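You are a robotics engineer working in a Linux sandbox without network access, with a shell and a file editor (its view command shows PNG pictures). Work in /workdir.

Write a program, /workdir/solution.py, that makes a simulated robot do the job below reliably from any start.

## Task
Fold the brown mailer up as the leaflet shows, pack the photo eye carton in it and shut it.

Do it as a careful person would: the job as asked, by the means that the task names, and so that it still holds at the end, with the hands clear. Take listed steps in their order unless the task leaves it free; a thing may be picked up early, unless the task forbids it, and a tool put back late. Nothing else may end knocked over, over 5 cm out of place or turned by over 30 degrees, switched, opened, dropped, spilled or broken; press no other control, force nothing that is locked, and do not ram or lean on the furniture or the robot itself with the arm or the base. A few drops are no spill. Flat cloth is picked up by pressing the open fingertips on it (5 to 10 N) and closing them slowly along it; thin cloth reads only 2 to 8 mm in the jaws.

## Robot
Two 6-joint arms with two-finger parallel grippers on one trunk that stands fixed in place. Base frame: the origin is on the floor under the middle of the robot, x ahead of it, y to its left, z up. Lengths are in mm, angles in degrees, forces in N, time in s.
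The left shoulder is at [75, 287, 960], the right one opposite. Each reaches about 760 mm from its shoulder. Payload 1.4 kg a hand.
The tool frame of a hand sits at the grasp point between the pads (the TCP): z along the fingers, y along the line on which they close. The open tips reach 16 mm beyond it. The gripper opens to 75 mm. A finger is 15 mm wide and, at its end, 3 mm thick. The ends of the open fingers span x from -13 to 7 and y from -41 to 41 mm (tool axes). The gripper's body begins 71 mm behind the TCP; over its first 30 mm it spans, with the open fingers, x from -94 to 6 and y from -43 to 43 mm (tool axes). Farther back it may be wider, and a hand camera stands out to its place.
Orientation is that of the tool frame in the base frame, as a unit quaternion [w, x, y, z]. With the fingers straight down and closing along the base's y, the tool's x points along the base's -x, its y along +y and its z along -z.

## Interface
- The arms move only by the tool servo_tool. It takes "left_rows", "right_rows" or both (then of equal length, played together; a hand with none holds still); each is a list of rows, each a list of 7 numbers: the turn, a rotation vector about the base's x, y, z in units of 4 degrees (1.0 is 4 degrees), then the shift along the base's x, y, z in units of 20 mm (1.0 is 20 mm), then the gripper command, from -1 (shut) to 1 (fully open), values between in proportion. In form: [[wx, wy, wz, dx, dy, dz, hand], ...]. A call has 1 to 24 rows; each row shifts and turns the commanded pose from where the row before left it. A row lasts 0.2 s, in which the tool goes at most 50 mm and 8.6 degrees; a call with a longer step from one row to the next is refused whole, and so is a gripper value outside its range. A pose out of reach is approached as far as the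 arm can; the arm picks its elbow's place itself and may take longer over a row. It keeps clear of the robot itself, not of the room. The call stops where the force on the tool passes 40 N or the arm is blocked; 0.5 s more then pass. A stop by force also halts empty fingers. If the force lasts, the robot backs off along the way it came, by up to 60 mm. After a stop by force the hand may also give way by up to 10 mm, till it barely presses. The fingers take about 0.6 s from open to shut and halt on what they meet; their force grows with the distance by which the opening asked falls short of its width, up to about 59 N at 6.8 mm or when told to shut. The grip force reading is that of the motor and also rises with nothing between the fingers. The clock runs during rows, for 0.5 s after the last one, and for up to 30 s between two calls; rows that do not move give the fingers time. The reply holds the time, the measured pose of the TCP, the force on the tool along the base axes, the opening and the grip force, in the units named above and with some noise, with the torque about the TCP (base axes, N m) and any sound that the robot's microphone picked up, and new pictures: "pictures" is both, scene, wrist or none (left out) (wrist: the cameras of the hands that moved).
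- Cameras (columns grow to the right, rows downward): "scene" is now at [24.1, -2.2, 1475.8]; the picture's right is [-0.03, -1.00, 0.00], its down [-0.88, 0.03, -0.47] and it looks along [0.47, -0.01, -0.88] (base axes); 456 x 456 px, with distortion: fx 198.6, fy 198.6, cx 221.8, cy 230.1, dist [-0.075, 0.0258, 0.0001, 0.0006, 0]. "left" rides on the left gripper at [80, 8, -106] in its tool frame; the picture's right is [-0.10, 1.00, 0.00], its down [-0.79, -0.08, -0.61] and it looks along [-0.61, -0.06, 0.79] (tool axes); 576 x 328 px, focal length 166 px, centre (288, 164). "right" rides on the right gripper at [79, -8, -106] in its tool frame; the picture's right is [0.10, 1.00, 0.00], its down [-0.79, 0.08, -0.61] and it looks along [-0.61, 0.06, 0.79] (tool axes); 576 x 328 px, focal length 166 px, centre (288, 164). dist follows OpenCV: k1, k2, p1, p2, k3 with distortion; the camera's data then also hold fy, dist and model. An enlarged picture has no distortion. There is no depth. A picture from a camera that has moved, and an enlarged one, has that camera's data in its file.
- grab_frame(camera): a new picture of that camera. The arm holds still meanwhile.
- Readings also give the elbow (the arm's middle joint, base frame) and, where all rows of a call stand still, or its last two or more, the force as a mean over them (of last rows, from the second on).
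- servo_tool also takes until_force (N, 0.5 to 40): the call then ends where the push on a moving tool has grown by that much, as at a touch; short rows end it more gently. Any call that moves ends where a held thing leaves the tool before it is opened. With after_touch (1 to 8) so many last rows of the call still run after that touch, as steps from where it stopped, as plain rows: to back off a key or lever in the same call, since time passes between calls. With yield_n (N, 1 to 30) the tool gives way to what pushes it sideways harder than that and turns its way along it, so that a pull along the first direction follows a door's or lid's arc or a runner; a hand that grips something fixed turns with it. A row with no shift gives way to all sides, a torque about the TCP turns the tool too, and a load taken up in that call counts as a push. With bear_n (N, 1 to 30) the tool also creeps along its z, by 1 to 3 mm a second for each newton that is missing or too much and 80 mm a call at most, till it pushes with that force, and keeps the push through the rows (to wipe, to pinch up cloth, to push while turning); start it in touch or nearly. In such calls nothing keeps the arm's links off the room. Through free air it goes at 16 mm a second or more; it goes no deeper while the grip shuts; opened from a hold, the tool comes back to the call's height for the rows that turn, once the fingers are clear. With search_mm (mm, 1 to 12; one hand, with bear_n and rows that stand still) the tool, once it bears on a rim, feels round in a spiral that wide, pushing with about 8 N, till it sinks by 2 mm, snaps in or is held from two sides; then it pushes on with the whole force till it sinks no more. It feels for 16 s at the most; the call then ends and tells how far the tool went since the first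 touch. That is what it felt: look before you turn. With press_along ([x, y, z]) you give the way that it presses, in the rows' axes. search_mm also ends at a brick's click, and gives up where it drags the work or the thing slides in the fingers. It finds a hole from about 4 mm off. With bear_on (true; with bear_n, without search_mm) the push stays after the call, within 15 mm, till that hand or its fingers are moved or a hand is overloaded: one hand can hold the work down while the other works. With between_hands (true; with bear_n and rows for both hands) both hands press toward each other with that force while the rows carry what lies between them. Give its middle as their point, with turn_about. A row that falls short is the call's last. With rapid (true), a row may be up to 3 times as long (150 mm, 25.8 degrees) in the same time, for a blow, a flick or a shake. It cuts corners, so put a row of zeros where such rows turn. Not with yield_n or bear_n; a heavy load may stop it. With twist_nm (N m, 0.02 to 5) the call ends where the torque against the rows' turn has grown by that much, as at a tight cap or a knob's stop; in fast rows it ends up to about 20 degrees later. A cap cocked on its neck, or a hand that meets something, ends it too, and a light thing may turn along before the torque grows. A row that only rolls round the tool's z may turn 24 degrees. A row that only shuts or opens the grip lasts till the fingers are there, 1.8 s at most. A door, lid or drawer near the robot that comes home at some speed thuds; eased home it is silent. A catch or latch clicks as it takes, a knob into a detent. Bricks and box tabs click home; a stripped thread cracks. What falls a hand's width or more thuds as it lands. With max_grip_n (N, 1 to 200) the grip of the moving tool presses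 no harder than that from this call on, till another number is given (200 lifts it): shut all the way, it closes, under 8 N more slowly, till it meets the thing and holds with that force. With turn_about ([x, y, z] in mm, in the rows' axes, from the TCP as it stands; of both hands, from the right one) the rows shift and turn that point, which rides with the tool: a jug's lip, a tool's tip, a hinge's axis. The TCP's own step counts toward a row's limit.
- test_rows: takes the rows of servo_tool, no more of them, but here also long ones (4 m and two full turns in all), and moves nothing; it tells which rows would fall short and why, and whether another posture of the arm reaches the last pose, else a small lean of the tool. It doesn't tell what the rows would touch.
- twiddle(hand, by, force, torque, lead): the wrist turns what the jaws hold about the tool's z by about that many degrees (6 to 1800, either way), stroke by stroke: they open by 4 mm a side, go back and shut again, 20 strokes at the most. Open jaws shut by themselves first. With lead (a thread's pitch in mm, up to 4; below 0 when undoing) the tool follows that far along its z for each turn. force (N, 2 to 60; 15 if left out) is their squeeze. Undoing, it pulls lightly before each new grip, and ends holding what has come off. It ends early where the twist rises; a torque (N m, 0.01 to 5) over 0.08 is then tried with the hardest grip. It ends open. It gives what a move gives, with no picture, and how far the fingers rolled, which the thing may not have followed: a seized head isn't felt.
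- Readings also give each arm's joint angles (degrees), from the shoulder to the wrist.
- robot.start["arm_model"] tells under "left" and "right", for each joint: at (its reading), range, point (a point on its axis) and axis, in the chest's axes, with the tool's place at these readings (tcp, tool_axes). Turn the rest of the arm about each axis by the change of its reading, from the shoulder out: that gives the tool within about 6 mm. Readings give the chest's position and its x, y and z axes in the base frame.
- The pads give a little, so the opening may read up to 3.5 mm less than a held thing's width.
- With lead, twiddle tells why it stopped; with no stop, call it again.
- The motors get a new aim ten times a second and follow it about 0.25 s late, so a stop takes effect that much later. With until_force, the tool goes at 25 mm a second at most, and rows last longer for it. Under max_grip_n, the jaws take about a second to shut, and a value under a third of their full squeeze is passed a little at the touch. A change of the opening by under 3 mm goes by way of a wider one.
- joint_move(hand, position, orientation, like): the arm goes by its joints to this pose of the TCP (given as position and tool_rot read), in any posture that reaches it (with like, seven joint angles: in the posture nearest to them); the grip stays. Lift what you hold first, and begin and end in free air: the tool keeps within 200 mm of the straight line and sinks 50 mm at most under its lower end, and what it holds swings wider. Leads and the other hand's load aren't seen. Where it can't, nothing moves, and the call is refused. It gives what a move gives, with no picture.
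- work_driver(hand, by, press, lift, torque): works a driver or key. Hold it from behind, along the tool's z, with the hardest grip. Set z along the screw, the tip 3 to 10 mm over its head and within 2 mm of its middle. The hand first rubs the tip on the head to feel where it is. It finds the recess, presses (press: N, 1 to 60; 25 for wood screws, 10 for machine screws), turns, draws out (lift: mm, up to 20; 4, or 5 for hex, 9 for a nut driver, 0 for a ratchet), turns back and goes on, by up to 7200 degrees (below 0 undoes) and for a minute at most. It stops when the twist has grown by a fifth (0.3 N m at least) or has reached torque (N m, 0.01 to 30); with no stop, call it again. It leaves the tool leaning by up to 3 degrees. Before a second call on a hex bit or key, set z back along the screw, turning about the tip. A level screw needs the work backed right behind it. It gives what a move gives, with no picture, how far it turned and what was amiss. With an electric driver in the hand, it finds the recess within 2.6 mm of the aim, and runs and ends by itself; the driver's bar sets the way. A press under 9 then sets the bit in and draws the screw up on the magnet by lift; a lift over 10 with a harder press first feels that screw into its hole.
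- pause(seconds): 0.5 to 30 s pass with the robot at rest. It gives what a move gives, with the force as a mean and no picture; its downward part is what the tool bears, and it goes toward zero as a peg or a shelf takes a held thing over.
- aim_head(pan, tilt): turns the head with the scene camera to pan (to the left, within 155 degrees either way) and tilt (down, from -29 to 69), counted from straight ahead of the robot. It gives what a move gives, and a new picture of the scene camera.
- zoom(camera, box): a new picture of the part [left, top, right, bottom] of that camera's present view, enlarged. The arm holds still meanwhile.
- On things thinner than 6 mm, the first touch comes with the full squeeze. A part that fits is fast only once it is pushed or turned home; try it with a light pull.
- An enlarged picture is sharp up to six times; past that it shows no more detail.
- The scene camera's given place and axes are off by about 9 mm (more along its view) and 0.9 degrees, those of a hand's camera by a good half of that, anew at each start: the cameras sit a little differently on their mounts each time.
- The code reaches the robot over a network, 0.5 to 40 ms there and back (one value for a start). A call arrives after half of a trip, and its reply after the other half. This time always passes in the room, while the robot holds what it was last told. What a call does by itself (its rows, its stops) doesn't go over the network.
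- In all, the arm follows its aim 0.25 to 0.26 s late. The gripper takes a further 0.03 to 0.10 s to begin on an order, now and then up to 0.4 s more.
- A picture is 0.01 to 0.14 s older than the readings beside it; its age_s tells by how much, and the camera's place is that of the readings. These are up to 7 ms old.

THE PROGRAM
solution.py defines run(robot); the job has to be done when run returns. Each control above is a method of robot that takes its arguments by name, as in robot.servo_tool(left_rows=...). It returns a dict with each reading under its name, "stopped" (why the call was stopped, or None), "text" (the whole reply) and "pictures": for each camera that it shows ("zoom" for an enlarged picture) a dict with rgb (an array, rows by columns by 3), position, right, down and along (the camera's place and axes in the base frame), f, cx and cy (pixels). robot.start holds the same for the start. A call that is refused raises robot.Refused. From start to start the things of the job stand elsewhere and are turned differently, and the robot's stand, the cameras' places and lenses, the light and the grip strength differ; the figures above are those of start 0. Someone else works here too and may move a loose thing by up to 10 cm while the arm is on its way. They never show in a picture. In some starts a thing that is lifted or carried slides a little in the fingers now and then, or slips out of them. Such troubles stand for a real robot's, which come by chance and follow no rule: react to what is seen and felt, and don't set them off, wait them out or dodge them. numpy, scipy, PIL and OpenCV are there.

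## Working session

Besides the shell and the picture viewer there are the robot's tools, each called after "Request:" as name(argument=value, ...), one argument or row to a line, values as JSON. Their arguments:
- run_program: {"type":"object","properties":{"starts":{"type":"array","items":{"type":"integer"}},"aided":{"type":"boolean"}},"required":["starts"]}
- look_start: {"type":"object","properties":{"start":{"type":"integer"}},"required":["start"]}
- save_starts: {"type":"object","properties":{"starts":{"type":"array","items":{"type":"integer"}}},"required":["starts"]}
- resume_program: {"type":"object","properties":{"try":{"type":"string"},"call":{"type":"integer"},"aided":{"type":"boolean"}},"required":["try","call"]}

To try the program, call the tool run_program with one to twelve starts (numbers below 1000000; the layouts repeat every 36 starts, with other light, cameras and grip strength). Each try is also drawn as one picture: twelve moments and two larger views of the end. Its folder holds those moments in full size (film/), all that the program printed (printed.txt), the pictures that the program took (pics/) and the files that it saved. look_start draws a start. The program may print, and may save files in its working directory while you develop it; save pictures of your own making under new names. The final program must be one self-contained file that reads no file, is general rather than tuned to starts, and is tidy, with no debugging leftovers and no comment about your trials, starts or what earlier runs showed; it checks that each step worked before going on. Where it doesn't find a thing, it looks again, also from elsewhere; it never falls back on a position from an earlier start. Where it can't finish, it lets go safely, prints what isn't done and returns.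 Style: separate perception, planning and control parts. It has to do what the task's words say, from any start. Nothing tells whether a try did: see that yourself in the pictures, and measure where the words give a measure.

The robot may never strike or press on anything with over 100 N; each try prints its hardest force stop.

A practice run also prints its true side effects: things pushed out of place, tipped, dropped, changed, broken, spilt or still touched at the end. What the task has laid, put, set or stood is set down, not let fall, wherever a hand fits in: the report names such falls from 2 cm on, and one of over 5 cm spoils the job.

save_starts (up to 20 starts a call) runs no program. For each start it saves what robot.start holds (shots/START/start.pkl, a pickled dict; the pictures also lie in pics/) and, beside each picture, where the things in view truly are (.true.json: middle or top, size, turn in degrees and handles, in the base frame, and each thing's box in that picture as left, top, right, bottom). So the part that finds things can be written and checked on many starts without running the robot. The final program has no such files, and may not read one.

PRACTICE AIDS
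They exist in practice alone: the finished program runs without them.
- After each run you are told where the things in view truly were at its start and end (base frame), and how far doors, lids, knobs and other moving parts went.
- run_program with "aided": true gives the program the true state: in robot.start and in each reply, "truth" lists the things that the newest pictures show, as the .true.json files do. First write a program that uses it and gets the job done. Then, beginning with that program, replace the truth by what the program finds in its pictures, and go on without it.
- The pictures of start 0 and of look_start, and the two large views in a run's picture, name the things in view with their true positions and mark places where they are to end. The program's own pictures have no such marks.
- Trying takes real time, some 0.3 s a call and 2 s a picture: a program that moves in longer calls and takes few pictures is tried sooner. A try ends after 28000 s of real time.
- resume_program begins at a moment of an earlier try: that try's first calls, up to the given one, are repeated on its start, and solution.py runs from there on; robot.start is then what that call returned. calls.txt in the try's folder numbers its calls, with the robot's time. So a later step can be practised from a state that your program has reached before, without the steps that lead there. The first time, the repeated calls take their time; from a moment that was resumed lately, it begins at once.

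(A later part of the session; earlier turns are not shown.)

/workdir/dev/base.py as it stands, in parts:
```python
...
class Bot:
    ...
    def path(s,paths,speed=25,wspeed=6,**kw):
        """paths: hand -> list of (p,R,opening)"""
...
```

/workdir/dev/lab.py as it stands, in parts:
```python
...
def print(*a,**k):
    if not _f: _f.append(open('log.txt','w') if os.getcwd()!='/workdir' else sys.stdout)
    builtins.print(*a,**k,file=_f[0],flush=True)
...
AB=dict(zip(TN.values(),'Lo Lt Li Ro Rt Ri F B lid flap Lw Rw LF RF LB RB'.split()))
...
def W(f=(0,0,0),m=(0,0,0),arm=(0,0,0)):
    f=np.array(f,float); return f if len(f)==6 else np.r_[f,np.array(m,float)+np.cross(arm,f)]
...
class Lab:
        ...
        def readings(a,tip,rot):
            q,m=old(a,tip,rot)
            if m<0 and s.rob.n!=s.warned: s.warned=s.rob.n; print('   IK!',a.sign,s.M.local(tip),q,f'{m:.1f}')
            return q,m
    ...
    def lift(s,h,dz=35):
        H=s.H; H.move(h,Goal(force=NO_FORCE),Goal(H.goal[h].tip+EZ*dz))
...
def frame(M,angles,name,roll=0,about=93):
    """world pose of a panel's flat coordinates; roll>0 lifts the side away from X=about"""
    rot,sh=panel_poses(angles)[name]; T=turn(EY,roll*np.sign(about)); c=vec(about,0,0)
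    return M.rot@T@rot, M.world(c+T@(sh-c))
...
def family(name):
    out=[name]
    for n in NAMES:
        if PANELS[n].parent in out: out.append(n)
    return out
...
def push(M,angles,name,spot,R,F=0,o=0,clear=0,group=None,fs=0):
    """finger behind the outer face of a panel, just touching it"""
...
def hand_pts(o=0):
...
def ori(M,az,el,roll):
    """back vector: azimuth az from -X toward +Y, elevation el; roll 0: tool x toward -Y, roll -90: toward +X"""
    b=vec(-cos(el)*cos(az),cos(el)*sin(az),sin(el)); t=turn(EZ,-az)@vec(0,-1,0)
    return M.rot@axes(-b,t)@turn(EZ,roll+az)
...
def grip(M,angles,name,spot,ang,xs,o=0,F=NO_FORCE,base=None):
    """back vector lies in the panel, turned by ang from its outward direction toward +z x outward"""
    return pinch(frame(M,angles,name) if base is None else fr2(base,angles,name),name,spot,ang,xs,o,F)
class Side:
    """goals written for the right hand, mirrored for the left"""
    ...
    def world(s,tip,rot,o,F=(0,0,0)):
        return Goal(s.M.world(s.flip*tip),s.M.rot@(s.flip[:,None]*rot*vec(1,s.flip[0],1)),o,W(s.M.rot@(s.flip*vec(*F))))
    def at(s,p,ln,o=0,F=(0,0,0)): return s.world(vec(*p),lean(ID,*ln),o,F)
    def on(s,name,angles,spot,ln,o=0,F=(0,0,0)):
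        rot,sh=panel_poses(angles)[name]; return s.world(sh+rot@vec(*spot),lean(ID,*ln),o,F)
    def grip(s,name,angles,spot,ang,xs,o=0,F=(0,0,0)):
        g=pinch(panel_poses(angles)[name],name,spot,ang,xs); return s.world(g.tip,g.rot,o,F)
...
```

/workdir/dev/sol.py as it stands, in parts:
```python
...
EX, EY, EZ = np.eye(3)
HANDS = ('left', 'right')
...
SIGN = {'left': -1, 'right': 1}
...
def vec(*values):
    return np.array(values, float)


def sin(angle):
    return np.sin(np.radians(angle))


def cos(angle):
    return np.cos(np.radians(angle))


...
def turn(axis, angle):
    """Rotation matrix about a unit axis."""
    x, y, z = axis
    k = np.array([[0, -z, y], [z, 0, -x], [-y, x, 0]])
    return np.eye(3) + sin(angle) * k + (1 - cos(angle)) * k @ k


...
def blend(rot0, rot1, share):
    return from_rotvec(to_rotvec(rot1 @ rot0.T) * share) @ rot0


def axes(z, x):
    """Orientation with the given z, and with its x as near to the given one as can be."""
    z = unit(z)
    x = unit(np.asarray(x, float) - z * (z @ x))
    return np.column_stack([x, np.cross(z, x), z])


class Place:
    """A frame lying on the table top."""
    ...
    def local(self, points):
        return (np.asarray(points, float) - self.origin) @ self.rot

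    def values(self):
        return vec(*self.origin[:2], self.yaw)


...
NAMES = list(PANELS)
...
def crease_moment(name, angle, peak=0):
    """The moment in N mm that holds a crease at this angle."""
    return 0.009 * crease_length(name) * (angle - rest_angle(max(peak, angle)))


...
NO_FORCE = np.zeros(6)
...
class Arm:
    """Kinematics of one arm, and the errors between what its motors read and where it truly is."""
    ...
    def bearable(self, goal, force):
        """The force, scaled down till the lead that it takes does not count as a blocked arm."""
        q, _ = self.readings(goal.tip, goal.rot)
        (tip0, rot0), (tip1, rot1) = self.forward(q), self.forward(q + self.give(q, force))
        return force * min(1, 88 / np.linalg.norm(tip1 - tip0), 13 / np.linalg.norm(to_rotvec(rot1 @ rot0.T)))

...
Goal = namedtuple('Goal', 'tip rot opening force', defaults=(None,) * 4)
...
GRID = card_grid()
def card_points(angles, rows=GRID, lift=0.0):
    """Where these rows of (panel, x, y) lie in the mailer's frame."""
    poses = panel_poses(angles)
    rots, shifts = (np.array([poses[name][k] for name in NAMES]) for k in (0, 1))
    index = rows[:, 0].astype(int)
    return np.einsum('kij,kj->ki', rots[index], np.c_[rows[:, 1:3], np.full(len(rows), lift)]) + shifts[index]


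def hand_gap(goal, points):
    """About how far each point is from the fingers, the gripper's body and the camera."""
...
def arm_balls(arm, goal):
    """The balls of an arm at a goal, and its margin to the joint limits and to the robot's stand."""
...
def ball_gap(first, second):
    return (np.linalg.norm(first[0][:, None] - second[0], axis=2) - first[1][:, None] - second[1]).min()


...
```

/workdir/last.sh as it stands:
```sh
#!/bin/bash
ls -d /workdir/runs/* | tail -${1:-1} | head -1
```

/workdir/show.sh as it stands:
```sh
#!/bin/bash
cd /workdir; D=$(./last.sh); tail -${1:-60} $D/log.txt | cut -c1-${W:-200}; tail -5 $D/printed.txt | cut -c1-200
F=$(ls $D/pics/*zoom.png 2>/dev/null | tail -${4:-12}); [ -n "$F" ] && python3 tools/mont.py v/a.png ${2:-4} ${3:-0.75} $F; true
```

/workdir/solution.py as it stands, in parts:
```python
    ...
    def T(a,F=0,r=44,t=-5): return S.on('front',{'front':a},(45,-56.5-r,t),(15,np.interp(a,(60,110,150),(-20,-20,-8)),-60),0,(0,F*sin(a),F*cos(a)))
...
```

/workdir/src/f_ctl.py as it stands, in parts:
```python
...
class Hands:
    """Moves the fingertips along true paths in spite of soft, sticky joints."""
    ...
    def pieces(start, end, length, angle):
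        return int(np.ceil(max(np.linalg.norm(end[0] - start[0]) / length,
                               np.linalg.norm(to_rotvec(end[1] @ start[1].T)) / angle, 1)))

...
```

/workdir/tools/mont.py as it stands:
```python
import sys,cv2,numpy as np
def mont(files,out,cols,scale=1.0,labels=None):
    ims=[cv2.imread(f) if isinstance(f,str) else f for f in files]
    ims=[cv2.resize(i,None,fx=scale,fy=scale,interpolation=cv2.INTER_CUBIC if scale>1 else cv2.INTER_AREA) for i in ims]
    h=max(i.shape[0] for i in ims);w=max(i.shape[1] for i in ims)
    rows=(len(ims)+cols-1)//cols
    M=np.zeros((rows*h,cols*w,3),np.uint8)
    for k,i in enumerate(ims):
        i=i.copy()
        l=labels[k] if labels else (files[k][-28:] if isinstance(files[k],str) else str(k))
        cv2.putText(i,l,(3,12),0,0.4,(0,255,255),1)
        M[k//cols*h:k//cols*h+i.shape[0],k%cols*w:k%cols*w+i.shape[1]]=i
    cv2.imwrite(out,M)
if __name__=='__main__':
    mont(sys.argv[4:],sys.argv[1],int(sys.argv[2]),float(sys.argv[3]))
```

```bash
cd /workdir; cat > dev/dry.py <<'E'
from lab import *
import lab
def leaf_gap(B,d):
    n=B[0][:,:2].sum(1)/2**.5-d-405; s=(B[0][:,0]-B[0][:,1])/2**.5
    return (np.maximum(-n*.81+(B[0][:,2]-730)*.59,s-450)-B[1]).min()
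HP={}
class DryHands:
    def __init__(s,L,d,step):
        s.L=L; s.d=d; s.step=step; s.arms={h:Arm(h,(60,-300*SIGN[h],960)) for h in HANDS}
        for a in s.arms.values(): a.errors=a.errors*0
        R0=axes(-EZ,-EX); s.goal={'left':Goal(vec(230,480,930),R0,0,NO_FORCE),'right':Goal(vec(250,-450,930),R0,0,NO_FORCE)}
        s.B={h:arm_balls(s.arms[h],s.goal[h]) for h in HANDS}; s.reset(); s.jump=set(HANDS); s.worst={}
    def reset(s): s.m={}
    def note(s,k,v,w=''):
        if v<s.m.get(k,(1e9,))[0]: s.m[k]=(v,w)
    def follow(s,paths,**k):
        for i in range(max(map(len,paths.values()))):
            ends={h:Goal(*(o if n is None else n for o,n in zip(s.goal[h],p[min(i,len(p)-1)]))) for h,p in paths.items()}
            ends={h:g._replace(force=W(g.force)) for h,g in ends.items()}
            n=1 if s.jump&set(paths) else max(Hands.pieces(s.goal[h],e,s.step,s.step) for h,e in ends.items()); s.jump-=set(paths)
            for u in np.arange(1,n+1)/n:
                for h,e in ends.items():
                    a=s.goal[h]; g=Goal(a.tip+(e.tip-a.tip)*u,blend(a.rot,e.rot,u) if n>1 else e.rot,a.opening+(e.opening-a.opening)*u,a.force+(e.force-a.force)*u)
                    B=s.B[h]=arm_balls(s.arms[h],g); q=s.arms[h].readings(g.tip,g.rot)[0]; j=np.minimum(q-Arm.LOW,Arm.HIGH-q)
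                    s.note(h[0]+'lim',B[2],f'j{j.argmin()+1}' if j.min()<B[2]+8 else 'far'); s.note(h[0]+'st',B[3]); s.note(h[0]+'leaf',leaf_gap(B,s.d))
                    if s.L.full:
                        pts=g.tip+hand_pts(g.opening)@g.rot.T; far=np.linalg.norm(pts-g.tip,axis=1)>50+g.opening/2; on=pts[:,:2].sum(1)/2**.5>s.d-10
                        s.note(h[0]+'low',min([99,*(pts[far&on,2]-730),*(B[0][:14,2]-B[1][:14]-730)]))
                        P,names=s.L.cloud(); dd=hand_gap(g,P); dd[np.linalg.norm(P-g.tip,axis=1)<40+g.opening/2]=99
                        db=(np.linalg.norm(P[::2,None]-B[0][:14],axis=2)-B[1][:14]).min(1); dd[::2]=np.minimum(dd[::2],db)
                        s.note(h[0]+'card',dd.min(),AB.get(NAMES[names[dd.argmin()]],'fl'))
                s.note('gap',ball_gap(*s.B.values()))
            s.goal.update(ends)
        return True
    def move(s,h,*g,**k): return s.follow({h:g})
    def settle(s,*a,**k): return 0
    def tip(s,h): return s.goal[h].tip
    def pose(s,h): return s.goal[h][:2]
    def opening(s,h): return s.goal[h].opening
NEED={'lim':12,'st':20,'leaf':25,'low':8,'card':5,'gap':10}
class Dry(Lab):
    dry=True
    def __init__(s,x,y,yaw,d=153,angles={},full=True,quiet=False,step=30):
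        s.M=Place(x,y,yaw); s.full=full; s.quiet=quiet; s.H=DryHands(s,d,step); s.plan=dict(angles); s.angles=s.plan; s.skip=(); s.score=[]; s.data={}; s._c=None
    def cloud(s):
        key=(tuple(s.plan.items()),s.skip,tuple(s.M.values()))
        if s._c is None or s._c[0]!=key:
            rows=GRID[~np.isin(GRID[:,0],[NAMES.index(k) for k in s.skip])]; s._c=key,s.M.world(card_points(s.plan,rows)),rows[:,0].astype(int)
        return s._c[1:]
    def expect(s,angles={},skip=()): s.plan.update(angles); s.skip=tuple(skip)
    def st(s,h,tag='',*a,**k):
        r={k:v[0]/NEED[k if k=='gap' else k[1:]] for k,v in s.H.m.items()}; s.score+=list(r.values())
        if not s.quiet and r: print(f'{tag:10s}',' '.join(f"{'*' if r[k]<1 else ''}{k}{v[0]:.0f}{v[1]}" for k,v in s.H.m.items() if r[k]<2.5 or 'lim' in k))
        s.H.reset()
    def save(s): pass
    def chk(s): return ''
    def value(s): return -np.log(np.exp(-3*np.minimum(s.score,4)).sum())/3
def tune(f,x0,sd,n=150,seed=0):
    """f(x) -> value; simple hill climb"""
    rng=np.random.default_rng(seed); x=vec(*x0); sd=vec(*sd); v=f(x)
    for k in range(n):
        y=x+sd*rng.normal(size=len(x))*(rng.random(len(x))<.6)*(1-.8*k/n); w=f(y)
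        if w>v: v,x=w,y
    return v,x
E
cat >> dev/lab.py <<'E'
Lab.dry=False
Lab.expect=lambda s,*a,**k: None
E
cat > dev/job.py <<'E'
from lab import *
def strong(L,h,g): return g._replace(force=L.H.arms[h].bearable(g,g.force))
def hold(L,h,p,ln,F=18,up=40):
    H=L.H; S=Side(L.M,h)
    H.move(h,S.at((*p,up+40),ln),S.at((*p,14),ln),speed=25); H.settle(h,2); H.move(h,S.at((*p,2),ln),speed=6); H.move(h,strong(L,h,S.at((*p,2),ln,0,(0,0,-F)))); L.st(h,'hold')
def front_grip(L,f,down=0,o=0,r=0,base=None):
    x,y,ln,xs=L.data.get('spot',(62.1,-82.2,15,-1))
    return grip(L.M,{'front':f},'front',(x,y-r),ln,xs,o,W((0,0,-down)),base)
def carry(L,T,f,lift=4):
    H=L.H; M0=L.M; way=[]
    for u in np.linspace(0,1,5):
        L.M=Place(*(M0.values()+(T.values()-M0.values())*u)); g=front_grip(L,f); way.append(g._replace(tip=g.tip+EZ*lift))
    L.expect(skip=['front']); H.move('right',*way,speed=8,spin=3); H.move('right',front_grip(L,f,6),speed=3); L.st('right','carried','z',move=True)
def raise_back(L,az=20,el=42,roll=60,X=-85,Y=165,ln=(22,12,-45)):
    H=L.H; S=Side(L.M,'left'); M=L.M
    def A(a,F=0,clear=0,el=el,Y=Y,X=X,name='lid'): return push(M,{'back':a},name,(X,Y),ori(M,az,el,roll-az),F,clear=clear,group=family('back'))
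    L.expect({'back':32,'front':60},family('back')+['front']); g=A(32,clear=6)
    H.move('left',g._replace(tip=g.tip+M.rot@vec(-75,-20,70)),g._replace(tip=g.tip+M.rot@vec(-60,0,8)),speed=25); H.move('left',g,speed=10); L.st('left','under '+str(M.local(g.tip)),'z')
    def both(*rows): H.follow({'left':[g for g,f in rows],'right':[front_grip(L,f,6) for g,f in rows]},speed=12)
    both((A(45,.4),70),(A(60,.7),70),(A(75,1,Y=150),65),(A(88,1.3,Y=135,X=-70),60)); L.st('left','88','z')
    def P(a,F,r=46,X=45,t=-4,u=1):
        g=S.on('back',{'back':a},(X,56.5+r,t),ln,0,F); return g._replace(rot=blend(ori(M,az,el,roll-az),g.rot,u))
    both((P(98,(0,-2,-.5),62,55,-7,.3),55),(P(112,(0,-2.5,-1.5),50,u=.7,t=-6),48),(P(125,(0,-2.5,-3)),45)); L.st('left','125','z')
    L.expect({'back':125,'front':45},['front','back'])
    H.move('right',front_grip(L,45,0,25),front_grip(L,45,0,25,45),speed=15); g=H.goal['right']; H.move('right',g._replace(tip=g.tip+M.rot@vec(130,15,40)),speed=25); L.st('right','away','z')
    L.expect({'back':150},family('back'))
    H.move('left',P(138,(0,-2,-8),t=-2),speed=5); L.st('left','138','z')
    H.move('left',P(146,(0,-2,-18),t=-2),strong(L,'left',P(158,(0,-2,-31),t=-2)),Goal(),speed=5); L.st('left','pressed','z')
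    H.move('left',P(145,(0,-1,-4)),P(125,(0,-1,-1),t=-6),P(105,(0,0,0),56,60,-8,.5),speed=8); L.st('left','back','z')
    H.move('left',A(88,0,Y=135,X=-70),A(78,0,8,Y=135,X=-70),speed=8); g=H.goal['left']; H.move('left',g._replace(tip=g.tip+M.rot@vec(-90,0,20)),speed=20); L.st('left','off','z',move=True); L.expect({'back':88})
E
cat > /tmp/t.py <<'E'
import sys; sys.path.insert(0,'/workdir/dev')
from dry import *
from job import *
for pose,d in (((345,30,-62),153),((360,60,-78),153),((375,135,-70),260),((345,-20,-70),60)):
    L=Dry(*pose,d); print(pose); L.H.move('right',front_grip(L,70)); raise_back(L)
E
time python3 /tmp/t.py
```

```text
(345, 30, -62)
under [-85.  186.7  -2.2] rlim27j6 llim40j5 *lleaf-0 *llow0
88         llim40j5 lleaf47 rlim26j3 rst45 *rcard-7RF
125        llim51j3 rlim14j3 *rst11 *rcard-4RF
away       *rlim6j3 *rst-4 rcard12RF
138        llim60j3
pressed    llim56j3
back       llim53j3
off        llim40j5
(360, 60, -78)
under [-85.  186.7  -2.2] *rlim1j6 llim12j4 lst43 *lleaf-57 *llow0
88         llim25j4 *lleaf-7 *rlim0j6 rst24 *rcard-7RF
125        llim45j4 *rlim0j6 *rst-20 *rcard-4RF
away       *rlim-2j6 *rst-18 rcard12RF
138        llim50j4
pressed    llim52j4
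back       llim46j4
off        llim23j4 lleaf43
(375, 135, -70)
under [-85.  186.7  -2.2] *rlim5j6 *llim9j4 lst46 *lleaf-21 *llow0
88         llim22j4 lleaf26 *rlim5j6 *rcard-7RF
125        llim46j4 *rlim5j6 rst22 *rcard-4RF
away       *rlim4j6 *rst2 rcard12RF
138        llim51j4
pressed    llim53j4
back       llim47j4
off        llim18j4
(345, -20, -70)
under [-85.  186.7  -2.2] rlim25j6 llim40j5 *lleaf-55 *llow0
88         llim40j5 *lleaf-15 rlim15j3 rst29 *rcard-7RF
125        llim50j5 *rlim5j3 *rst-21 *rcard-4RF
away       *rlim-4j3 *rst-19 rlow20 rcard12RF
138        llim58j4
pressed    llim59j4
back       llim56j5
off        llim40j5 lleaf53
real	0m2.250s
user	0m1.699s
sys	0m0.152s
```

```bash
cd /workdir; cat > dev/job.py <<'E'
from lab import *
P=dict(X=62,ln=15,xs=-1,tilt=35,az=10,el=50,roll=60,fpush=(15,-60))
def strong(L,h,g): return g._replace(force=L.H.arms[h].bearable(g,g.force))
def shift(L,g,*v): return g._replace(tip=g.tip+L.M.rot@vec(*v))
def hold(L,h,p,ln,F=18,up=40):
    H=L.H; S=Side(L.M,h)
    H.move(h,S.at((*p,up+40),ln),S.at((*p,14),ln),speed=25); H.settle(h,2); H.move(h,S.at((*p,2),ln),speed=6); H.move(h,strong(L,h,S.at((*p,2),ln,0,(0,0,-F)))); L.st(h,'hold')
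def front_grip(L,f,down=0,o=0,r=0,base=None,h='right'):
    x,y,ln,xs=L.data[h]; s=SIGN[h]
    return grip(L.M,{'front':f},'front',(x*s,y-r),ln*s,xs*s,o,W((0,0,-down)),base)
def carry(L,T,f,lift=4,h='right'):
    H=L.H; M0=L.M; way=[]
    for u in np.linspace(0,1,5):
        L.M=Place(*(M0.values()+(T.values()-M0.values())*u)); g=front_grip(L,f,h=h); way.append(g._replace(tip=g.tip+EZ*lift))
    L.expect(skip=NAMES); H.move(h,*way,speed=8,spin=3); H.move(h,front_grip(L,f,6,h=h),speed=3); L.st(h,'carried','z',move=True)
def scoop(L):
    H=L.H; M=L.M; h='right'; X,tilt=P['X'],P['tilt']; L.data[h]=(X,-82,P['ln'],P['xs'])
    hold(L,'left',(30,-30),(22,8,0)); L.expect(skip=family('front'))
    def g(a,e,o,F=0,out=0):
        rot,sh=frame(M,{'front':a},'front'); edge=sh+rot@vec(X,-109.3-out,-1.5)
        down=M.rot@vec(0,sin(tilt),-cos(tilt)); inw=M.rot@vec(0,cos(tilt),sin(tilt))
        return Goal(edge+down*e+inw*o/2,front_grip(L,90-tilt).rot,o,W(inw*F+rot[:,2]*F*.3))
    H.move(h,g(0,-60,75,0,12),g(0,-10,75,0,12),speed=35); H.settle(h,1.5)
    H.move(h,g(0,18,75,0,10),g(0,18,75,0,0),speed=6)
    H.move(h,g(6,18,75,1.3),g(12,18,75,2.5),g(20,19,75,3),g(28,20,70,3),g(36,22,60,3),g(45,25,45,3),g(53,30,24,3.5),speed=5)
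    H.move(h,front_grip(L,55,0,10,-3)._replace(force=H.goal[h].force*.6),front_grip(L,55,r=-3),Goal(),Goal()); L.st(h,'pinched','z',move=True)
    if not L.dry:
        rot,sh=frame(L.M,{'front':L.angles['front']},'front'); L.data[h]=(*((H.tip(h)-sh)@rot)[:2],P['ln'],P['xs']); print(L.data[h])
    L.expect({'front':55},family('front'))
def pitch(L,top=88):
    H=L.H; M=L.M
    def T(f,p=0,down=0,peak=0):
        R=turn(EX,-p); c=vec(0,56.5,1.5); base=(M.rot@R,M.world(c-R@c)); g=front_grip(L,f,base=base)
        Mf=crease_moment('front',f,55); Mb=crease_moment('back',p,peak); hinge=base[1]+base[0]@vec(62,-56.5,1.5)
        return g._replace(force=W(base[0]@vec(0,down,(Mb-Mf+14*cos(p))/113),-Mf*M.rot[:,0],hinge-g.tip))
    L.lift('left',10); hold(L,'left',(40,86),(27,25,25),up=10)
    H.move('right',*[T(55-.62*p,p,1.5) for p in (5,15,30,45,60,75,top)],speed=10); L.st('right','pitched','z')
    H.move('right',T(15,70,1,top),T(26,46,1,top),speed=15)
    L.lift('left',10); H.move('left',Side(M,'left').at((150,90,100),(35,10,25)),speed=25)
    H.move('right',*[T(f,p)._replace(force=NO_FORCE) for f,p in ((35,35),(45,20),(55,5))],front_grip(L,62,2),front_grip(L,70,5),speed=12); L.st('right','down','z',move=True)
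def raise_back(L,X=-85,Y=165,ln=(22,12,-45)):
    H=L.H; S=Side(L.M,'left'); M=L.M; az,el,roll=P['az'],P['el'],P['roll']; R0=ori(M,az,el,roll-az)
    def A(a,F=0,clear=0,Y=Y,X=X): return push(M,{'back':a},'lid',(X,Y),R0,F,clear=clear,group=family('back'))
    L.expect({'back':32,'front':60},family('back')+family('front')); g=S.at((92,160,8),ln)._replace(rot=R0)
    H.move('left',shift(L,g,-90,-20,70),shift(L,g,-85,0,8),speed=25); H.move('left',shift(L,g,-40,0,0),g._replace(force=W(M.rot@vec(1,0,0))),speed=8); L.st('left','under','z')
    def both(*rows): H.follow({'left':[g for g,f in rows],'right':[front_grip(L,f,6) for g,f in rows]},speed=12)
    both((A(55,.7),70),(A(70,1,Y=150),70),(A(88,1.3,Y=135,X=-70),70)); L.st('left','88','z')
    def T(a,F,r=46,X=45,t=-4,u=1):
        g=S.on('back',{'back':a},(X,56.5+r,t),ln,0,F); return g._replace(rot=blend(R0,g.rot,u))
    both((T(98,(0,-2,-.5),62,55,-7,.3),60),(T(112,(0,-2.5,-1.5),50,u=.7,t=-6),55),(T(122,(0,-2.5,-3)),52)); L.st('left','122','z')
    H.move('right',front_grip(L,52,0,25),front_grip(L,52,0,25,32),speed=15); H.move('right',shift(L,H.goal['right'],130,35,30),speed=25); L.st('right','away','z')
    L.expect({'back':150},family('back'))
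    H.move('left',T(138,(0,-2,-8),t=-2),speed=5); L.st('left','138','z')
    H.move('left',T(146,(0,-2,-18),t=-2),strong(L,'left',T(158,(0,-2,-31),t=-2)),Goal(),speed=5); L.st('left','pressed','z')
    H.move('left',T(145,(0,-1,-4)),T(125,(0,-1,-1),t=-6),T(105,(0,0,0),56,60,-8,.5),speed=8); L.st('left','back','z')
    H.move('left',A(88,0,Y=135,X=-70),A(80,0,5,Y=135,X=-70),speed=8); H.move('left',shift(L,H.goal['left'],-110,0,20),speed=20); L.st('left','off','z',move=True); L.expect({'back':88})
def over_front(L):
    H=L.H; h='right'; S=Side(L.M,h); L.expect({'back':88,'front':45,'left back ear':-38,'right back ear':-38},family('front'))
    H.move('left',Side(L.M,'left').at((150,5,110),(28,-10,0)),speed=25); hold(L,'left',(58,14),(28,-10,0))
    def T(a,F=0,r=44,t=-5): return S.on('front',{'front':a},(48,-56.5-r,t),(P['fpush'][0],np.interp(a,(45,110,150),(-22,-20,-8)),P['fpush'][1]),0,(0,F*sin(a),F*cos(a)))
    H.move(h,T(50,0,75,-20),T(50,0,44,-18),speed=15); H.settle(h,2)
    H.move(h,T(75,1),T(100,2),T(120,3),T(135,4,t=-2),speed=8); L.st(h,'135','z')
    H.move(h,*[strong(L,h,T(a,0,t=-2)._replace(force=W(L.M.rot@vec(0,F*.15,-F)))) for a,F in ((142,8),(150,18),(160,31))],Goal(),speed=5); L.st(h,'pressed','z')
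    H.move(h,T(140,3),T(120,1),T(100),T(88,t=-12),T(88,0,80,-12),speed=8); L.st(h,'off','z',move=True); L.expect({'front':88,'left front ear':-38,'right front ear':-38})
def overhang(d,x,yaw,over=22):
    v=turn(EZ,yaw)@vec(P['X'],-109.3,0); return x,(d-over)*2**.5-v[0]-v[1]-x,yaw
E
cat > /tmp/t.py <<'E'
import sys; sys.path.insert(0,'/workdir/dev')
from dry import *
from job import *
for xs,ln,X in ((-1,15,62),(1,28,70)):
  P.update(xs=xs,ln=ln,X=X)
  for d,x,yaw in ((153,345,-50),(260,340,-55),(60,340,-45)):
    pose=overhang(d,x,yaw); L=Dry(*pose,d); print(xs,d,pose); scoop(L); pitch(L); raise_back(L); over_front(L)
E
time python3 /tmp/t.py | grep '\*\|(' | sed 's/ [lr]lim[2-9][0-9][a-z0-9]*//g'
```

```text
-1 153 (345, np.float64(1.8892437153297124), -50)
hold       *lst-17 lcard10Lw
135        *rcard4lid *gap3
pressed    *rcard-15flap *gap-7
off        *rcard-0flap *gap1
-1 260 (340, np.float64(164.03373847090546), -55)
pinched    rlim17j6 *rst6
pitched    *rlim-16far rst41
down       *rlim1j4 rst42 llim14j6
hold       llim16j3 *lst-2 *lcard3flap
135        rst45 *rcard4lid *gap5
pressed    rst49 *rcard-19flap *gap-6
off        *rcard2lid *gap4
-1 60 (340, np.float64(-131.6863422624431), -45)
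off        *lst8
hold       *lst-27 lcard10Lw
135        *rcard4lid *gap2
pressed    *rcard-10lid *gap-7
off        *rcard2lid *gap-2
1 153 (345, np.float64(2.8752983827891967), -50)
pinched    *rlim7j6 rst39 gap20
pitched    *rlim11j4
122        *rlim12j6
away       *rlim-17j6 rst45
hold       *lst-17 lcard10Lw
135        *rlim3j6 *rcard4lid *gap3
pressed    *rcard-15flap *gap-7
off        *rcard-0flap *gap1
1 260 (340, np.float64(165.99834333440901), -55)
pinched    *rst19 gap21
pitched    *rlim-20far rst44
down       *rlim-2j4 rst45 llim13j6
hold       llim16j3 *lst-2 *lcard2flap
135        rst45 *rcard4lid *gap5
pressed    rst48 *rcard-18flap *gap-6
off        *rcard2lid *gap4
1 60 (340, np.float64(-131.68634226244308), -45)
pinched    *rlim-53j6 rst48 gap19
pitched    *rlim-36j6
down       *rlim-33j6
88         *rlim-26j6
122        *rlim-40j6
away       *rlim-54j6
off        *lst8
hold       *lst-27 lcard10Lw
135        *rlim-37j6 *rcard4lid *gap2
pressed    *rcard-10lid *gap-7
off        *rcard2lid *gap-2
real	0m3.113s
user	0m3.131s
sys	0m0.081s
```

```bash
cd /workdir; python3 - <<'E'
s=open('dev/job.py').read()
a=s.index('def over_front'); b=s.index('def overhang')
s=s[:a]+'''def over_front(L):
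    H=L.H; h='right'; S=Side(L.M,h); L.expect({'back':88,'front':45,'left back ear':-38,'right back ear':-38},family('front'))
    hold(L,'left',(58,14),P['fhold'],up=45); bx,by,hd,X=P['fpush']
    def T(a,F=0,r=44,t=-5): return S.on('front',{'front':a},(X,-56.5-r,t),(bx,by,hd),0,(0,F*sin(a),F*cos(a)))
    H.move(h,T(50,0,75,-20),T(50,0,44,-18),speed=15); H.settle(h,2)
    H.move(h,T(75,1),T(100,2),T(120,3),T(135,4,t=-2),speed=8); L.st(h,'135','z')
    H.move(h,*[strong(L,h,T(a,0,t=-2)._replace(force=W(L.M.rot@vec(0,F*.15,-F)))) for a,F in ((142,8),(150,18),(160,31))],Goal(),speed=5); L.st(h,'pressed','z')
    H.move(h,T(140,3),T(120,1),T(100),T(88,t=-12),T(88,0,80,-12),speed=8); L.st(h,'off','z',move=True); L.expect({'front':88,'left front ear':-38,'right front ear':-38})
'''+s[b:]
s=s.replace("fpush=(15,-60))","fpush=(18,-20,-20,52),fhold=(25,-8,0))").replace("H.move('left',shift(L,H.goal['left'],-110,0,20),speed=20); L.st('left','off'","H.move('left',shift(L,H.goal['left'],-95,0,10),S.at((150,10,135),(25,0,P['fhold'][2])),speed=20); L.st('left','off'")
open('dev/job.py','w').write(s)
E
cat > /tmp/t.py <<'E'
import sys; sys.path.insert(0,'/workdir/dev')
from dry import *
from job import *
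def support(M,d,pts=((93,-56),(-93,-56))): return min((M.world((*p,0))[:2].sum()/2**.5-d) for p in pts)
def stage(pose,d,quiet=True):
    L=Dry(*pose,d,quiet=quiet,step=60); L.data['right']=(62,-82,15,-1); L.expect({'front':55},family('front'))
    L.H.move('right',front_grip(L,55)); L.H.move('left',Side(L.M,'left').at((30,30,50),(22,8,0))); pitch(L); raise_back(L); over_front(L)
    L.score.append(1+support(L.M,d)/10); return L
d=int(sys.argv[1]); x0={153:(360,20,-50),260:(380,130,-55),60:(360,-60,-45)}[d]
def f(x):
    P.update(az=x[3],el=x[4],roll=x[5],fpush=(*x[6:9],52),fhold=tuple(x[9:12])); return stage(x[:3],d).value()
v,x=tune(f,(*x0,10,50,60,18,-20,-20,25,-8,0),(15,15,6,6,3,15,4,4,25,4,4,25),220); f(x); print(d,v,x.round()); stage(x[:3],d,False)
E
(python3 /tmp/t.py 260 > /tmp/a1 &  python3 /tmp/t.py 60 > /tmp/a2; wait); cat /tmp/a1 /tmp/a2 | sed 's/ [lr]lim[2-9][0-9][a-z0-9]*//g' | awk 'NF>1'
```

```text
260 0.27298173473157467 [353. 125. -62.  -2.  55.  82.  45. -33. -40.  25. -12.  15.]
hold       rlim15j6
pitched    *rlim7j4
down       rlim15j6 llim18j6
88         rlim15j6
122        rlim15j6 rst35
away       rlim14j6 rst29
hold       lcard12Lw
135        rst46
60 1.3645866446376402 [ 367. -149.  -59.    9.   51.   67.   35.   -9. -211.   25.  -30.   -0.]
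pitched    rlim19j4
away       rst49
hold       lst44
pressed    rlow19
```

```bash
cd /workdir; sed -i 's/T(55-.62\*p,p,1.5)/T(55-.8*p,p,1.5)/; s/T(15,70,1,top),T(26,46,1,top)/T(0,70,1,top),T(20,46,1,top)/; s/((35,35),(45,20),(55,5))/((30,35),(43,20),(55,5))/; s/az=10,el=50,roll=60,fpush=(18,-20,-20,52),fhold=(25,-8,0)/az=5,el=52,roll=72,fpush=(22,-22,-15,55),fhold=(25,-12,5)/' dev/job.py
cat > /tmp/t.py <<'E'
import sys; sys.path.insert(0,'/workdir/dev')
from dry import *
from job import *
def support(M,d,pts=((93,-56),(-93,-56))): return min((M.world((*p,0))[:2].sum()/2**.5-d) for p in pts)
def stage(pose,d,quiet=True):
    L=Dry(*pose,d,quiet=quiet,step=60); L.data['right']=(62,-82,15,-1); L.expect({'front':55},family('front'))
    L.H.move('right',front_grip(L,55)); L.H.move('left',Side(L.M,'left').at((30,30,50),(22,8,0))); pitch(L); raise_back(L); over_front(L)
    L.score.append(1+support(L.M,d)/10); return L
d=int(sys.argv[1]); x0={153:(360,20,-50),260:(360,130,-60),60:(365,-90,-50)}[d]
def f(x): return stage(x[:3],d).value()
v,x=tune(f,x0,(15,15,6),50); print(d,v,x.round()); stage(x[:3],d,False)
E
(python3 /tmp/t.py 260 > /tmp/a1 &  python3 /tmp/t.py 60 > /tmp/a2; wait;python3 /tmp/t.py 153 > /tmp/a3); cat /tmp/a1 /tmp/a2 /tmp/a3| sed 's/ [lr]lim[2-9][0-9][a-z0-9]*//g' | awk 'NF>1'
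```

```text
260 -0.6195255549293389 [368. 196. -57.]
hold       rlim16j6
pitched    *rlim10far
down       rlim15j6 *llim8j6
under      lleaf44
88         rlim15j6
122        rlim16j6
away       rlim15j6
hold       *lcard5flap
135        *gap8
pressed    *gap-6
off        *gap7
60 -0.8478000123365067 [422. -10. -41.]
hold       lleaf33
pitched    rlim16j4
down       lleaf33
under      *lleaf13
88         lleaf29
hold       lcard11Lw
135        rlim15j6 *gap4
pressed    *gap-8
off        *gap3
153 -0.7171354848824102 [384. 130. -48.]
hold       lleaf35
pitched    *rlim10far
down       lleaf35
under      *lleaf14
88         lleaf33
off        lst38
hold       lst47 lcard11Lw
135        *gap6
pressed    *gap-7
off        *gap6
```

```bash
cd /workdir; cat > solution.py <<'E'
import sys; sys.path.insert(0,'/workdir/dev')
from job import *
def run(robot):
    L=Lab(robot,'047',66); H=L.H
    L.lift('left',20); scoop(L); L.lift('left',50); carry(L,Place(362,35,-53),60); L.save()
    pitch(L); L.save(); raise_back(L); L.save(); over_front(L); L.save()
E
```

```text
(no output)
```

Request:
resume_program(
  try="runs/047_start14",
  call=66,
  aided=true,
)

```text
start 14: the program ran to its end; ended at 198 s after 70 calls; force stops 1, the hardest at 40 N; side effects: mailer is still touched; picture: runs/063_start14/film.png
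truly, at the start (base frame, mm): brown mailer middle [382.0, 86.0, 731.0], turned -81.0 degrees; photo eye carton middle [549.0, -175.0, 743.0], turned 117.0 degrees; brown mailer inside top [386.0, 86.0, 733.0], turned -81.0 degrees; brown mailer left front ear middle [283.0, 185.0, 731.0], turned to -0.0 degrees (shut 90.0, open 0.0); brown mailer front wall middle [301.0, 72.0, 731.0], turned to 0.0 degrees (shut 90.0, open 0.0); brown mailer left outer wall middle [363.0, 204.0, 731.0], turned to -0.0 degrees (shut 90.0, open 0.0); brown mailer left wall top middle [358.0, 233.0, 731.0], turned to 0.0 degrees (shut 90.0, open 0.0); brown mailer left inner wall middle [353.0, 262.0, 731.0], turned to 0.0 degrees (shut 90.0, open 0.0); brown mailer left back ear middle [444.0, 212.0, 731.0], turned to 0.0 degrees (shut 90.0, open 0.0); brown mailer back wall middle [465.0, 99.0, 731.0], turned to -0.0 degrees (shut 90.0, open 0.0); brown mailer right front ear middle [321.0, -41.0, 731.0], turned to -0.0 degrees (shut 90.0, open 0.0); brown mailer right outer wall middle [402.0, -33.0, 731.0], turned to -0.0 degrees (shut 90.0, open 0.0); brown mailer left lid wing middle [529.0, 212.0, 731.0], turned to 0.0 degrees (shut 90.0, open 0.0); brown mailer right wall top middle [407.0, -62.0, 731.0], turned to 0.0 degrees (shut 90.0, open 0.0); brown mailer right back ear middle [482.0, -14.0, 731.0], turned to 0.0 degrees (shut 90.0, open 0.0); brown mailer lid middle [545.0, 112.0, 731.0], turned to -0.0 degrees (shut 90.0, open 0.0)
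truly, at the end (base frame, mm): brown mailer middle [402.0, 58.0, 731.0], turned -35.0 degrees; photo eye carton middle [549.0, -175.0, 743.0], turned 117.0 degrees; brown mailer inside top [404.0, 61.0, 733.0], turned -35.0 degrees; brown mailer left outer wall middle [304.0, 127.0, 732.0], turned to 0.3 degrees (shut 90.0, open 0.0); brown mailer left wall top middle [280.0, 144.0, 732.0], turned to 0.2 degrees (shut 90.0, open 0.0); brown mailer left back ear middle [354.0, 188.0, 744.0], turned to 0.3 degrees (shut 90.0, open 0.0); brown mailer left front ear middle [263.0, 61.0, 745.0], turned to 0.1 degrees (shut 90.0, open 0.0); brown mailer front wall middle [356.0, -6.0, 746.0], turned to 33.1 degrees (shut 90.0, open 0.0); brown mailer back wall middle [448.0, 123.0, 744.0], turned to 28.9 degrees (shut 90.0, open 0.0); brown mailer left inner wall middle [256.0, 161.0, 732.0], turned to -0.0 degrees (shut 90.0, open 0.0); brown mailer right front ear middle [451.0, -72.0, 745.0], turned to -0.0 degrees (shut 90.0, open 0.0); brown mailer left lid wing middle [407.0, 235.0, 793.0], turned to 33.0 degrees (shut 90.0, open 0.0); brown mailer lid middle [489.0, 181.0, 783.0], turned to -0.4 degrees (shut 90.0, open 0.0); brown mailer right outer wall middle [500.0, -12.0, 732.0], turned to 0.1 degrees (shut 90.0, open 0.0); brown mailer right wall top middle [524.0, -29.0, 732.0], turned to 0.2 degrees (shut 90.0, open 0.0); brown mailer right back ear middle [541.0, 55.0, 744.0], turned to 1.1 degrees (shut 90.0, open 0.0)
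truly, parts that move: brown mailer left front ear turns from 90 (shut) to 0 (open) degrees: -0 at the start, -0 to 0.1 on the way, 0.1 at the end; brown mailer front wall turns from 90 (shut) to 0 (open) degrees: 0 at the start, -0.9 to 68.7 on the way, 33.1 at the end; brown mailer left outer wall turns from 90 (shut) to 0 (open) degrees: -0 at the start, -0 to 0.7 on the way, 0.3 at the end; brown mailer left wall top turns from 90 (shut) to 0 (open) degrees: 0 at the start, 0 to 0.2 on the way, 0.2 at the end; brown mailer left inner wall turns from 90 (shut) to 0 (open) degrees: 0 at the start, 0 to 0 on the way, -0 at the end; brown mailer left back ear turns from 90 (shut) to 0 (open) degrees: 0 at the start, 0 to 0.3 on the way, 0.3 at the end; brown mailer back wall turns from 90 (shut) to 0 (open) degrees: -0 at the start, -0.1 to 77.2 on the way, 28.9 at the end; brown mailer right front ear turns from 90 (shut) to 0 (open) degrees: -0 at the start, -0.8 to -0 on the way, -0 at the end
```

```bash
cd /workdir; rm -f v/a.png; W=200 ./show.sh 40 5 0.5 15
```

```text
#73 hold l [-33.8 -33.2   2.9] e [-3.8 -3.2  0.9] 1d o0 gap38 F [-1. -1. 17.] 
#83 pinched r [ 62.8 -73.9  27.4] e [3.1 9.3 7.4] 4d o2 gap49 F [ 1. -3.  6.] F=51 | dM [0. 0.] 0.0 t0
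(np.float64(62.7992837806963), np.float64(-87.53203364414826), 15, -1)
#87 carried r [ 63.  -73.   28.9] e [4.1 3.5 0.5] 1d o2 gap23 F [ 1. -3. 10.] Ro=2 F=58 | dM [0. 0.] 0.0 t2
== saved 87
#93 hold l [-39.6  85.8   2.8] e [ 0.4 -0.2  0.8] 0d o0 gap152 F [ 1.  1. 15.] 
#95 pitched r [ 63.7  29.6 142.4] e [  0.9 -13.7  -1.6] 3d o3 gap81 F [ -2. -11.   4.] B=77 | dM [ 1.6 46. ] 1.6 t77
#100 down r [ 62.9 -69.1  30.5] e [ 4.   7.4 -0.1] 3d o3 gap191 F [-2. -2.  5.] B=31 F=66 | dM [0. 0.] 0.0 t0
== saved 100
#103 under l [-105.8  177.1    5.1] e [-13.8  17.1  -2.9] 5d o0 gap256 F [-10.   1.   4.] B=29 Lw=2 F=68 | dM [15.2  8.1] -5.3 t1
#105 88 l [-74.9  89.1  72.7] e [-4.9 -5.1 -6.1] 2d o0 gap166 F [ 2.  2. -1.] B=31 Lw=34 F=69 | dM [17.2  5.1] -3.1 t0
#107 122 l [-57.7  20.7  33.3] e [-12.7 -14.8  -9.3] 4d o0 gap149 F [-3. -3.  0.] B=31 Lw=34 F=50 | dM [11.  4.] -0.8 t0
#110 away r [195.9 -59.3  79.2] e [ 3.1  1.  -2. ] 1d o25 gap227 F [-3. -3.  2.] B=30 Lw=34 F=30 | dM [9.9 3.4] -1.4 t0
#112 138 l [-73.5   8.8  15.2] e [-28.5 -14.9 -18.6] 7d o0 gap225 F [0. 0. 3.] B=30 Lw=34 F=30 | dM [9.9 3.4] -1.4 t0
   #113 ! stopped in row 4 (left hand): the force on the tool passed its limit at 40 N (the readings are from after the stop); the commanded pose is now the measured one stopped in row 4 (left hand): 
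#114 pressed l [-79.5  10.    4. ] e [0. 0. 0.] 0d o0 gap228 F [-0. -1.  1.] B=30 Lw=34 F=30 | dM [10.4  2.7] -1.3 t0
#116 back l [-66.9  47.2  54.9] e [-6.9 -2.6 -2.8] 2d o0 gap240 F [ 3.  1. -1.] B=30 Lw=34 F=30 | dM [10.4  2.7] -1.3 t0
#119 off l [-161.7    4.1  132.1] e [-1.5  0.  -2.9] 1d o0 gap252 F [-1.  0. -2.] B=30 Lw=33 F=30 | dM [0. 0.] 0.0 t0
== saved 119
#124 hold l [-63.9  10.6   3. ] e [-5.9 -3.4  1. ] 1d o0 gap155 F [-1. -1. 17.] 
#132 135 r [ 68.7 -53.1  27. ] e [ 13.7 -26.3  -7. ] 6d o0 gap23 F [  2. -12.   7.] B=29 Lw=33 F=41 | dM [-5.5 30.6] 14.8 t0
#134 pressed r [ 72.4 -64.6   1.5] e [ 17.4 -48.7 -16.9] 11d o0 gap19 F [ 3. -8. 24.] B=29 Lw=33 F=12 | dM [-6.2 31.9] 15.4 t0
#136 off r [  35.7 -117.    78.9] e [ 4.1 -1.2 -2.1] 1d o0 gap13 F [ 1.  0. -2.] B=29 Lw=33 F=33 | dM [0. 0.] 0.0 t0
== saved 136
```

View /workdir/v/a.png

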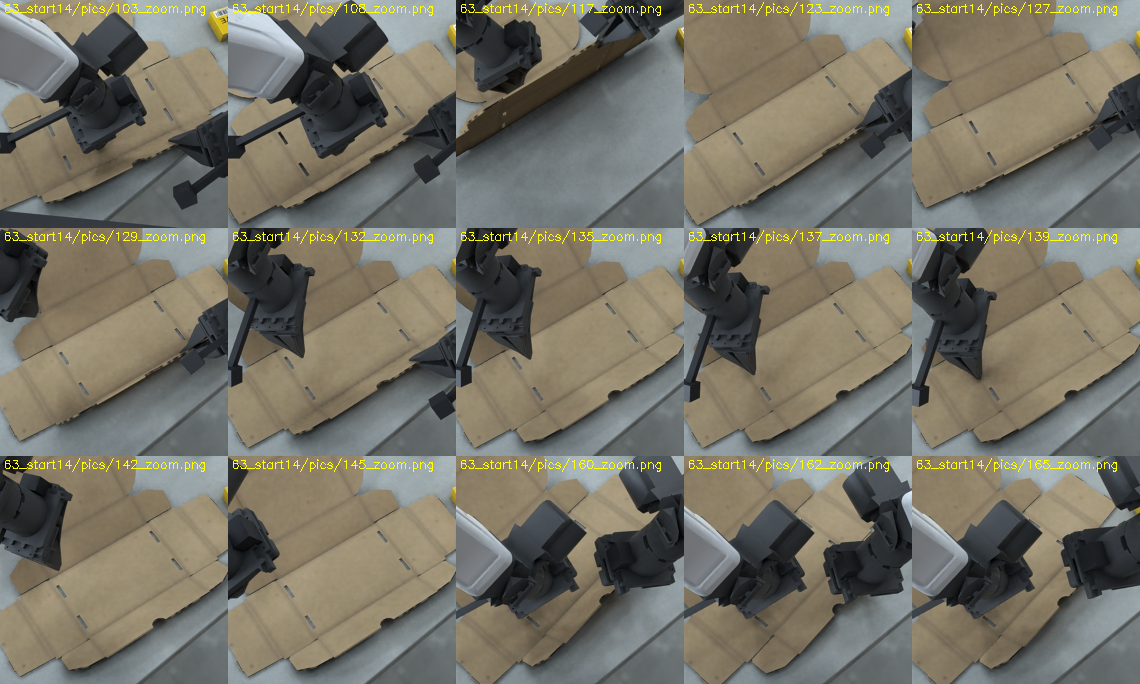

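```bash
cd /workdir; python3 - <<'E'
s=open('dev/job.py').read()
a=s.index('def raise_back'); b=s.index('def over_front')
s=s[:a]+'''def clear(M,g,angles,names,way,gap=0):
    Q=M.world(card_points(angles,FINE[np.isin(FINE[:,0],[NAMES.index(k) for k in names])],-1.5)); way=M.rot@vec(*way)
    for k in range(90):
        if hand_gap(g._replace(tip=g.tip+way*k),Q).min()>=-.3: break
    return g._replace(tip=g.tip+way*(k+gap))
def raise_back(L,a0=30):
    H=L.H; S=Side(L.M,'left'); M=L.M; fam=family('back')
    def A(a,h,gap=0,by=4): return clear(M,S.at((104,46+154*cos(a),1.5+154*sin(a)-h),(40,by,0)),{'back':a},fam,EY,gap)
    def T(a,F,r,X,ln,t=-4.5): return clear(M,S.on('back',{'back':a},(X,56.5+r,t),ln,0,F),{'back':a},fam,(0,sin(a),-cos(a)))
    L.expect({'back':a0,'front':90},fam+family('front')); g=A(a0,48,14)
    H.follow({'left':[shift(L,g,-80,-50,95),shift(L,g,-60,0,70),shift(L,g,-25,0,30),g],'right':[front_grip(L,92,6)]},speed=20); L.st('left','behind','z')
    def both(*rows): H.follow({'left':[g for g,f in rows],'right':[front_grip(L,f,6) for g,f in rows]},speed=10)
    both((A(a0,48),92),(A(42,44),92),(A(55,40),92),(A(68,38,by=8),92)); L.st('left','68','z')
    both((T(82,(0,-1,0),100,92,(38,16,-5)),92),(T(95,(0,-1.4,-.5),80,72,(32,24,-10)),88)); L.st('left','95','z')
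    ln=P['bpress']; both((T(108,(0,-2,-1.2),62,55,(27,22,-15)),70),(T(122,(0,-2.5,-3),46,45,ln),52)); L.st('left','122','z')
    if not L.dry and L.angles['back']<100: return False
    H.move('right',front_grip(L,52,0,25),front_grip(L,52,0,25,32),speed=15); H.move('right',shift(L,H.goal['right'],130,35,30),speed=25); L.st('right','away','z')
    L.expect({'back':150}); U=lambda a,F,t=-2: S.on('back',{'back':a},(45,102.5,t),ln,0,F)
    H.move('left',U(138,(0,-2,-8)),speed=5); L.st('left','138','z')
    H.move('left',U(146,(0,-2,-18)),strong(L,'left',U(158,(0,-2,-31))),Goal(),speed=5); L.st('left','pressed','z')
    H.move('left',U(145,(0,-1,-4)),U(125,(0,-1,-1),-6),T(108,(0,0,0),62,55,(27,22,-15)),T(95,(0,0,0),75,72,(32,24,-10)),T(80,(0,0,0),85,92,(38,20,-5)),speed=8); L.st('left','back','z')
    H.move('left',shift(L,H.goal['left'],-85,0,15),S.at((160,10,130),(28,0,0)),speed=20); L.st('left','off','z',move=True); L.expect({'back':88}); return True
'''+s[b:]
s=s.replace("fhold=(25,-12,5)","fhold=(25,-12,5),bpress=(20,14,-20)")
open('dev/job.py','w').write(s)
E
cat > /tmp/t.py <<'E'
import sys; sys.path.insert(0,'/workdir/dev')
from dry import *
from job import *
L=Dry(362,35,-53,153); L.data['right']=(62,-82,15,-1); L.H.move('right',front_grip(L,55)); raise_back(L)
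E
python3 /tmp/t.py
cat > solution.py <<'E'
import sys; sys.path.insert(0,'/workdir/dev')
from job import *
def run(robot):
    L=Lab(robot,'063',100); H=L.H
    if raise_back(L): L.save(); over_front(L); L.save()
E
```

```text
behind     rlim34j3 llim46j3 lleaf43
68         llim46j3 lleaf54 rlim38j6
95         llim48j3 rlim38j6
122        llim55j5 rlim30j3
away       rlim26j3
138        llim61j3
pressed    llim57j3
back       llim50j5
off        llim31j3 lst23
```

Request:
resume_program(
  try="runs/063_start14",
  call=100,
  aided=true,
)

```text
start 14: the program ran to its end; ended at 159 s after 8 calls; force stops 0; side effects: mailer front is still touched; mailer right front ear is still touched; mailer flap is still touched; mailer left dust is still touched; picture: runs/064_start14/film.png
truly, at the start (base frame, mm): brown mailer middle [382.0, 86.0, 731.0], turned -81.0 degrees; photo eye carton middle [549.0, -175.0, 743.0], turned 117.0 degrees; brown mailer inside top [386.0, 86.0, 733.0], turned -81.0 degrees; brown mailer left front ear middle [283.0, 185.0, 731.0], turned to -0.0 degrees (shut 90.0, open 0.0); brown mailer front wall middle [301.0, 72.0, 731.0], turned to 0.0 degrees (shut 90.0, open 0.0); brown mailer left outer wall middle [363.0, 204.0, 731.0], turned to -0.0 degrees (shut 90.0, open 0.0); brown mailer left wall top middle [358.0, 233.0, 731.0], turned to 0.0 degrees (shut 90.0, open 0.0); brown mailer left inner wall middle [353.0, 262.0, 731.0], turned to 0.0 degrees (shut 90.0, open 0.0); brown mailer left back ear middle [444.0, 212.0, 731.0], turned to 0.0 degrees (shut 90.0, open 0.0); brown mailer back wall middle [465.0, 99.0, 731.0], turned to -0.0 degrees (shut 90.0, open 0.0); brown mailer right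 front ear middle [321.0, -41.0, 731.0], turned to -0.0 degrees (shut 90.0, open 0.0); brown mailer right outer wall middle [402.0, -33.0, 731.0], turned to -0.0 degrees (shut 90.0, open 0.0); brown mailer left lid wing middle [529.0, 212.0, 731.0], turned to 0.0 degrees (shut 90.0, open 0.0); brown mailer right wall top middle [407.0, -62.0, 731.0], turned to 0.0 degrees (shut 90.0, open 0.0); brown mailer right back ear middle [482.0, -14.0, 731.0], turned to 0.0 degrees (shut 90.0, open 0.0); brown mailer lid middle [545.0, 112.0, 731.0], turned to -0.0 degrees (shut 90.0, open 0.0)
truly, at the end (base frame, mm): brown mailer middle [396.0, -2.0, 731.0], turned -62.0 degrees; photo eye carton middle [555.0, -206.0, 743.0], turned 129.0 degrees; brown mailer inside top [400.0, 0.0, 733.0], turned -62.0 degrees; brown mailer left lid wing middle [442.0, 131.0, 822.0], turned to 42.6 degrees (shut 90.0, open 0.0); brown mailer right front ear middle [388.0, -136.0, 753.0], turned to 1.0 degrees (shut 90.0, open 0.0); brown mailer front wall middle [334.0, -35.0, 753.0], turned to 57.0 degrees (shut 90.0, open 0.0); brown mailer left back ear middle [411.0, 135.0, 747.0], turned to 0.3 degrees (shut 90.0, open 0.0); brown mailer right outer wall middle [452.0, -108.0, 732.0], turned to 0.4 degrees (shut 90.0, open 0.0); brown mailer lid middle [498.0, 51.0, 817.0], turned to 34.8 degrees (shut 90.0, open 0.0); brown mailer right wall top middle [466.0, -135.0, 732.0], turned to 0.3 degrees (shut 90.0, open 0.0); brown mailer tuck flap middle [522.0, 64.0, 889.0], turned to -14.1 degrees (shut 90.0, open 0.0); brown mailer back wall middle [465.0, 34.0, 748.0], turned to 38.1 degrees (shut 90.0, open 0.0); brown mailer right inner wall middle [480.0, -161.0, 732.0], turned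 to 0.1 degrees (shut 90.0, open 0.0); brown mailer left outer wall middle [341.0, 104.0, 732.0], turned to 0.6 degrees (shut 90.0, open 0.0); brown mailer left wall top middle [327.0, 131.0, 732.0], turned to 0.2 degrees (shut 90.0, open 0.0); brown mailer left inner wall middle [313.0, 157.0, 733.0], turned to -0.0 degrees (shut 90.0, open 0.0)
truly, parts that move: brown mailer left front ear turns from 90 (shut) to 0 (open) degrees: -0 at the start, -0 to 0.1 on the way, 0.1 at the end; brown mailer front wall turns from 90 (shut) to 0 (open) degrees: 0 at the start, -0.9 to 91 on the way, 57 at the end; brown mailer left outer wall turns from 90 (shut) to 0 (open) degrees: -0 at the start, -0 to 0.7 on the way, 0.6 at the end; brown mailer left wall top turns from 90 (shut) to 0 (open) degrees: 0 at the start, 0 to 0.2 on the way, 0.2 at the end; brown mailer left inner wall turns from 90 (shut) to 0 (open) degrees: 0 at the start, 0 to 0 on the way, -0 at the end; brown mailer left back ear turns from 90 (shut) to 0 (open) degrees: 0 at the start, 0 to 0.3 on the way, 0.3 at the end; brown mailer back wall turns from 90 (shut) to 0 (open) degrees: -0 at the start, -0.1 to 77.2 on the way, 38.1 at the end; brown mailer right front ear turns from 90 (shut) to 0 (open) degrees: -0 at the start, -0.8 to 1 on the way, 1 at the end
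```

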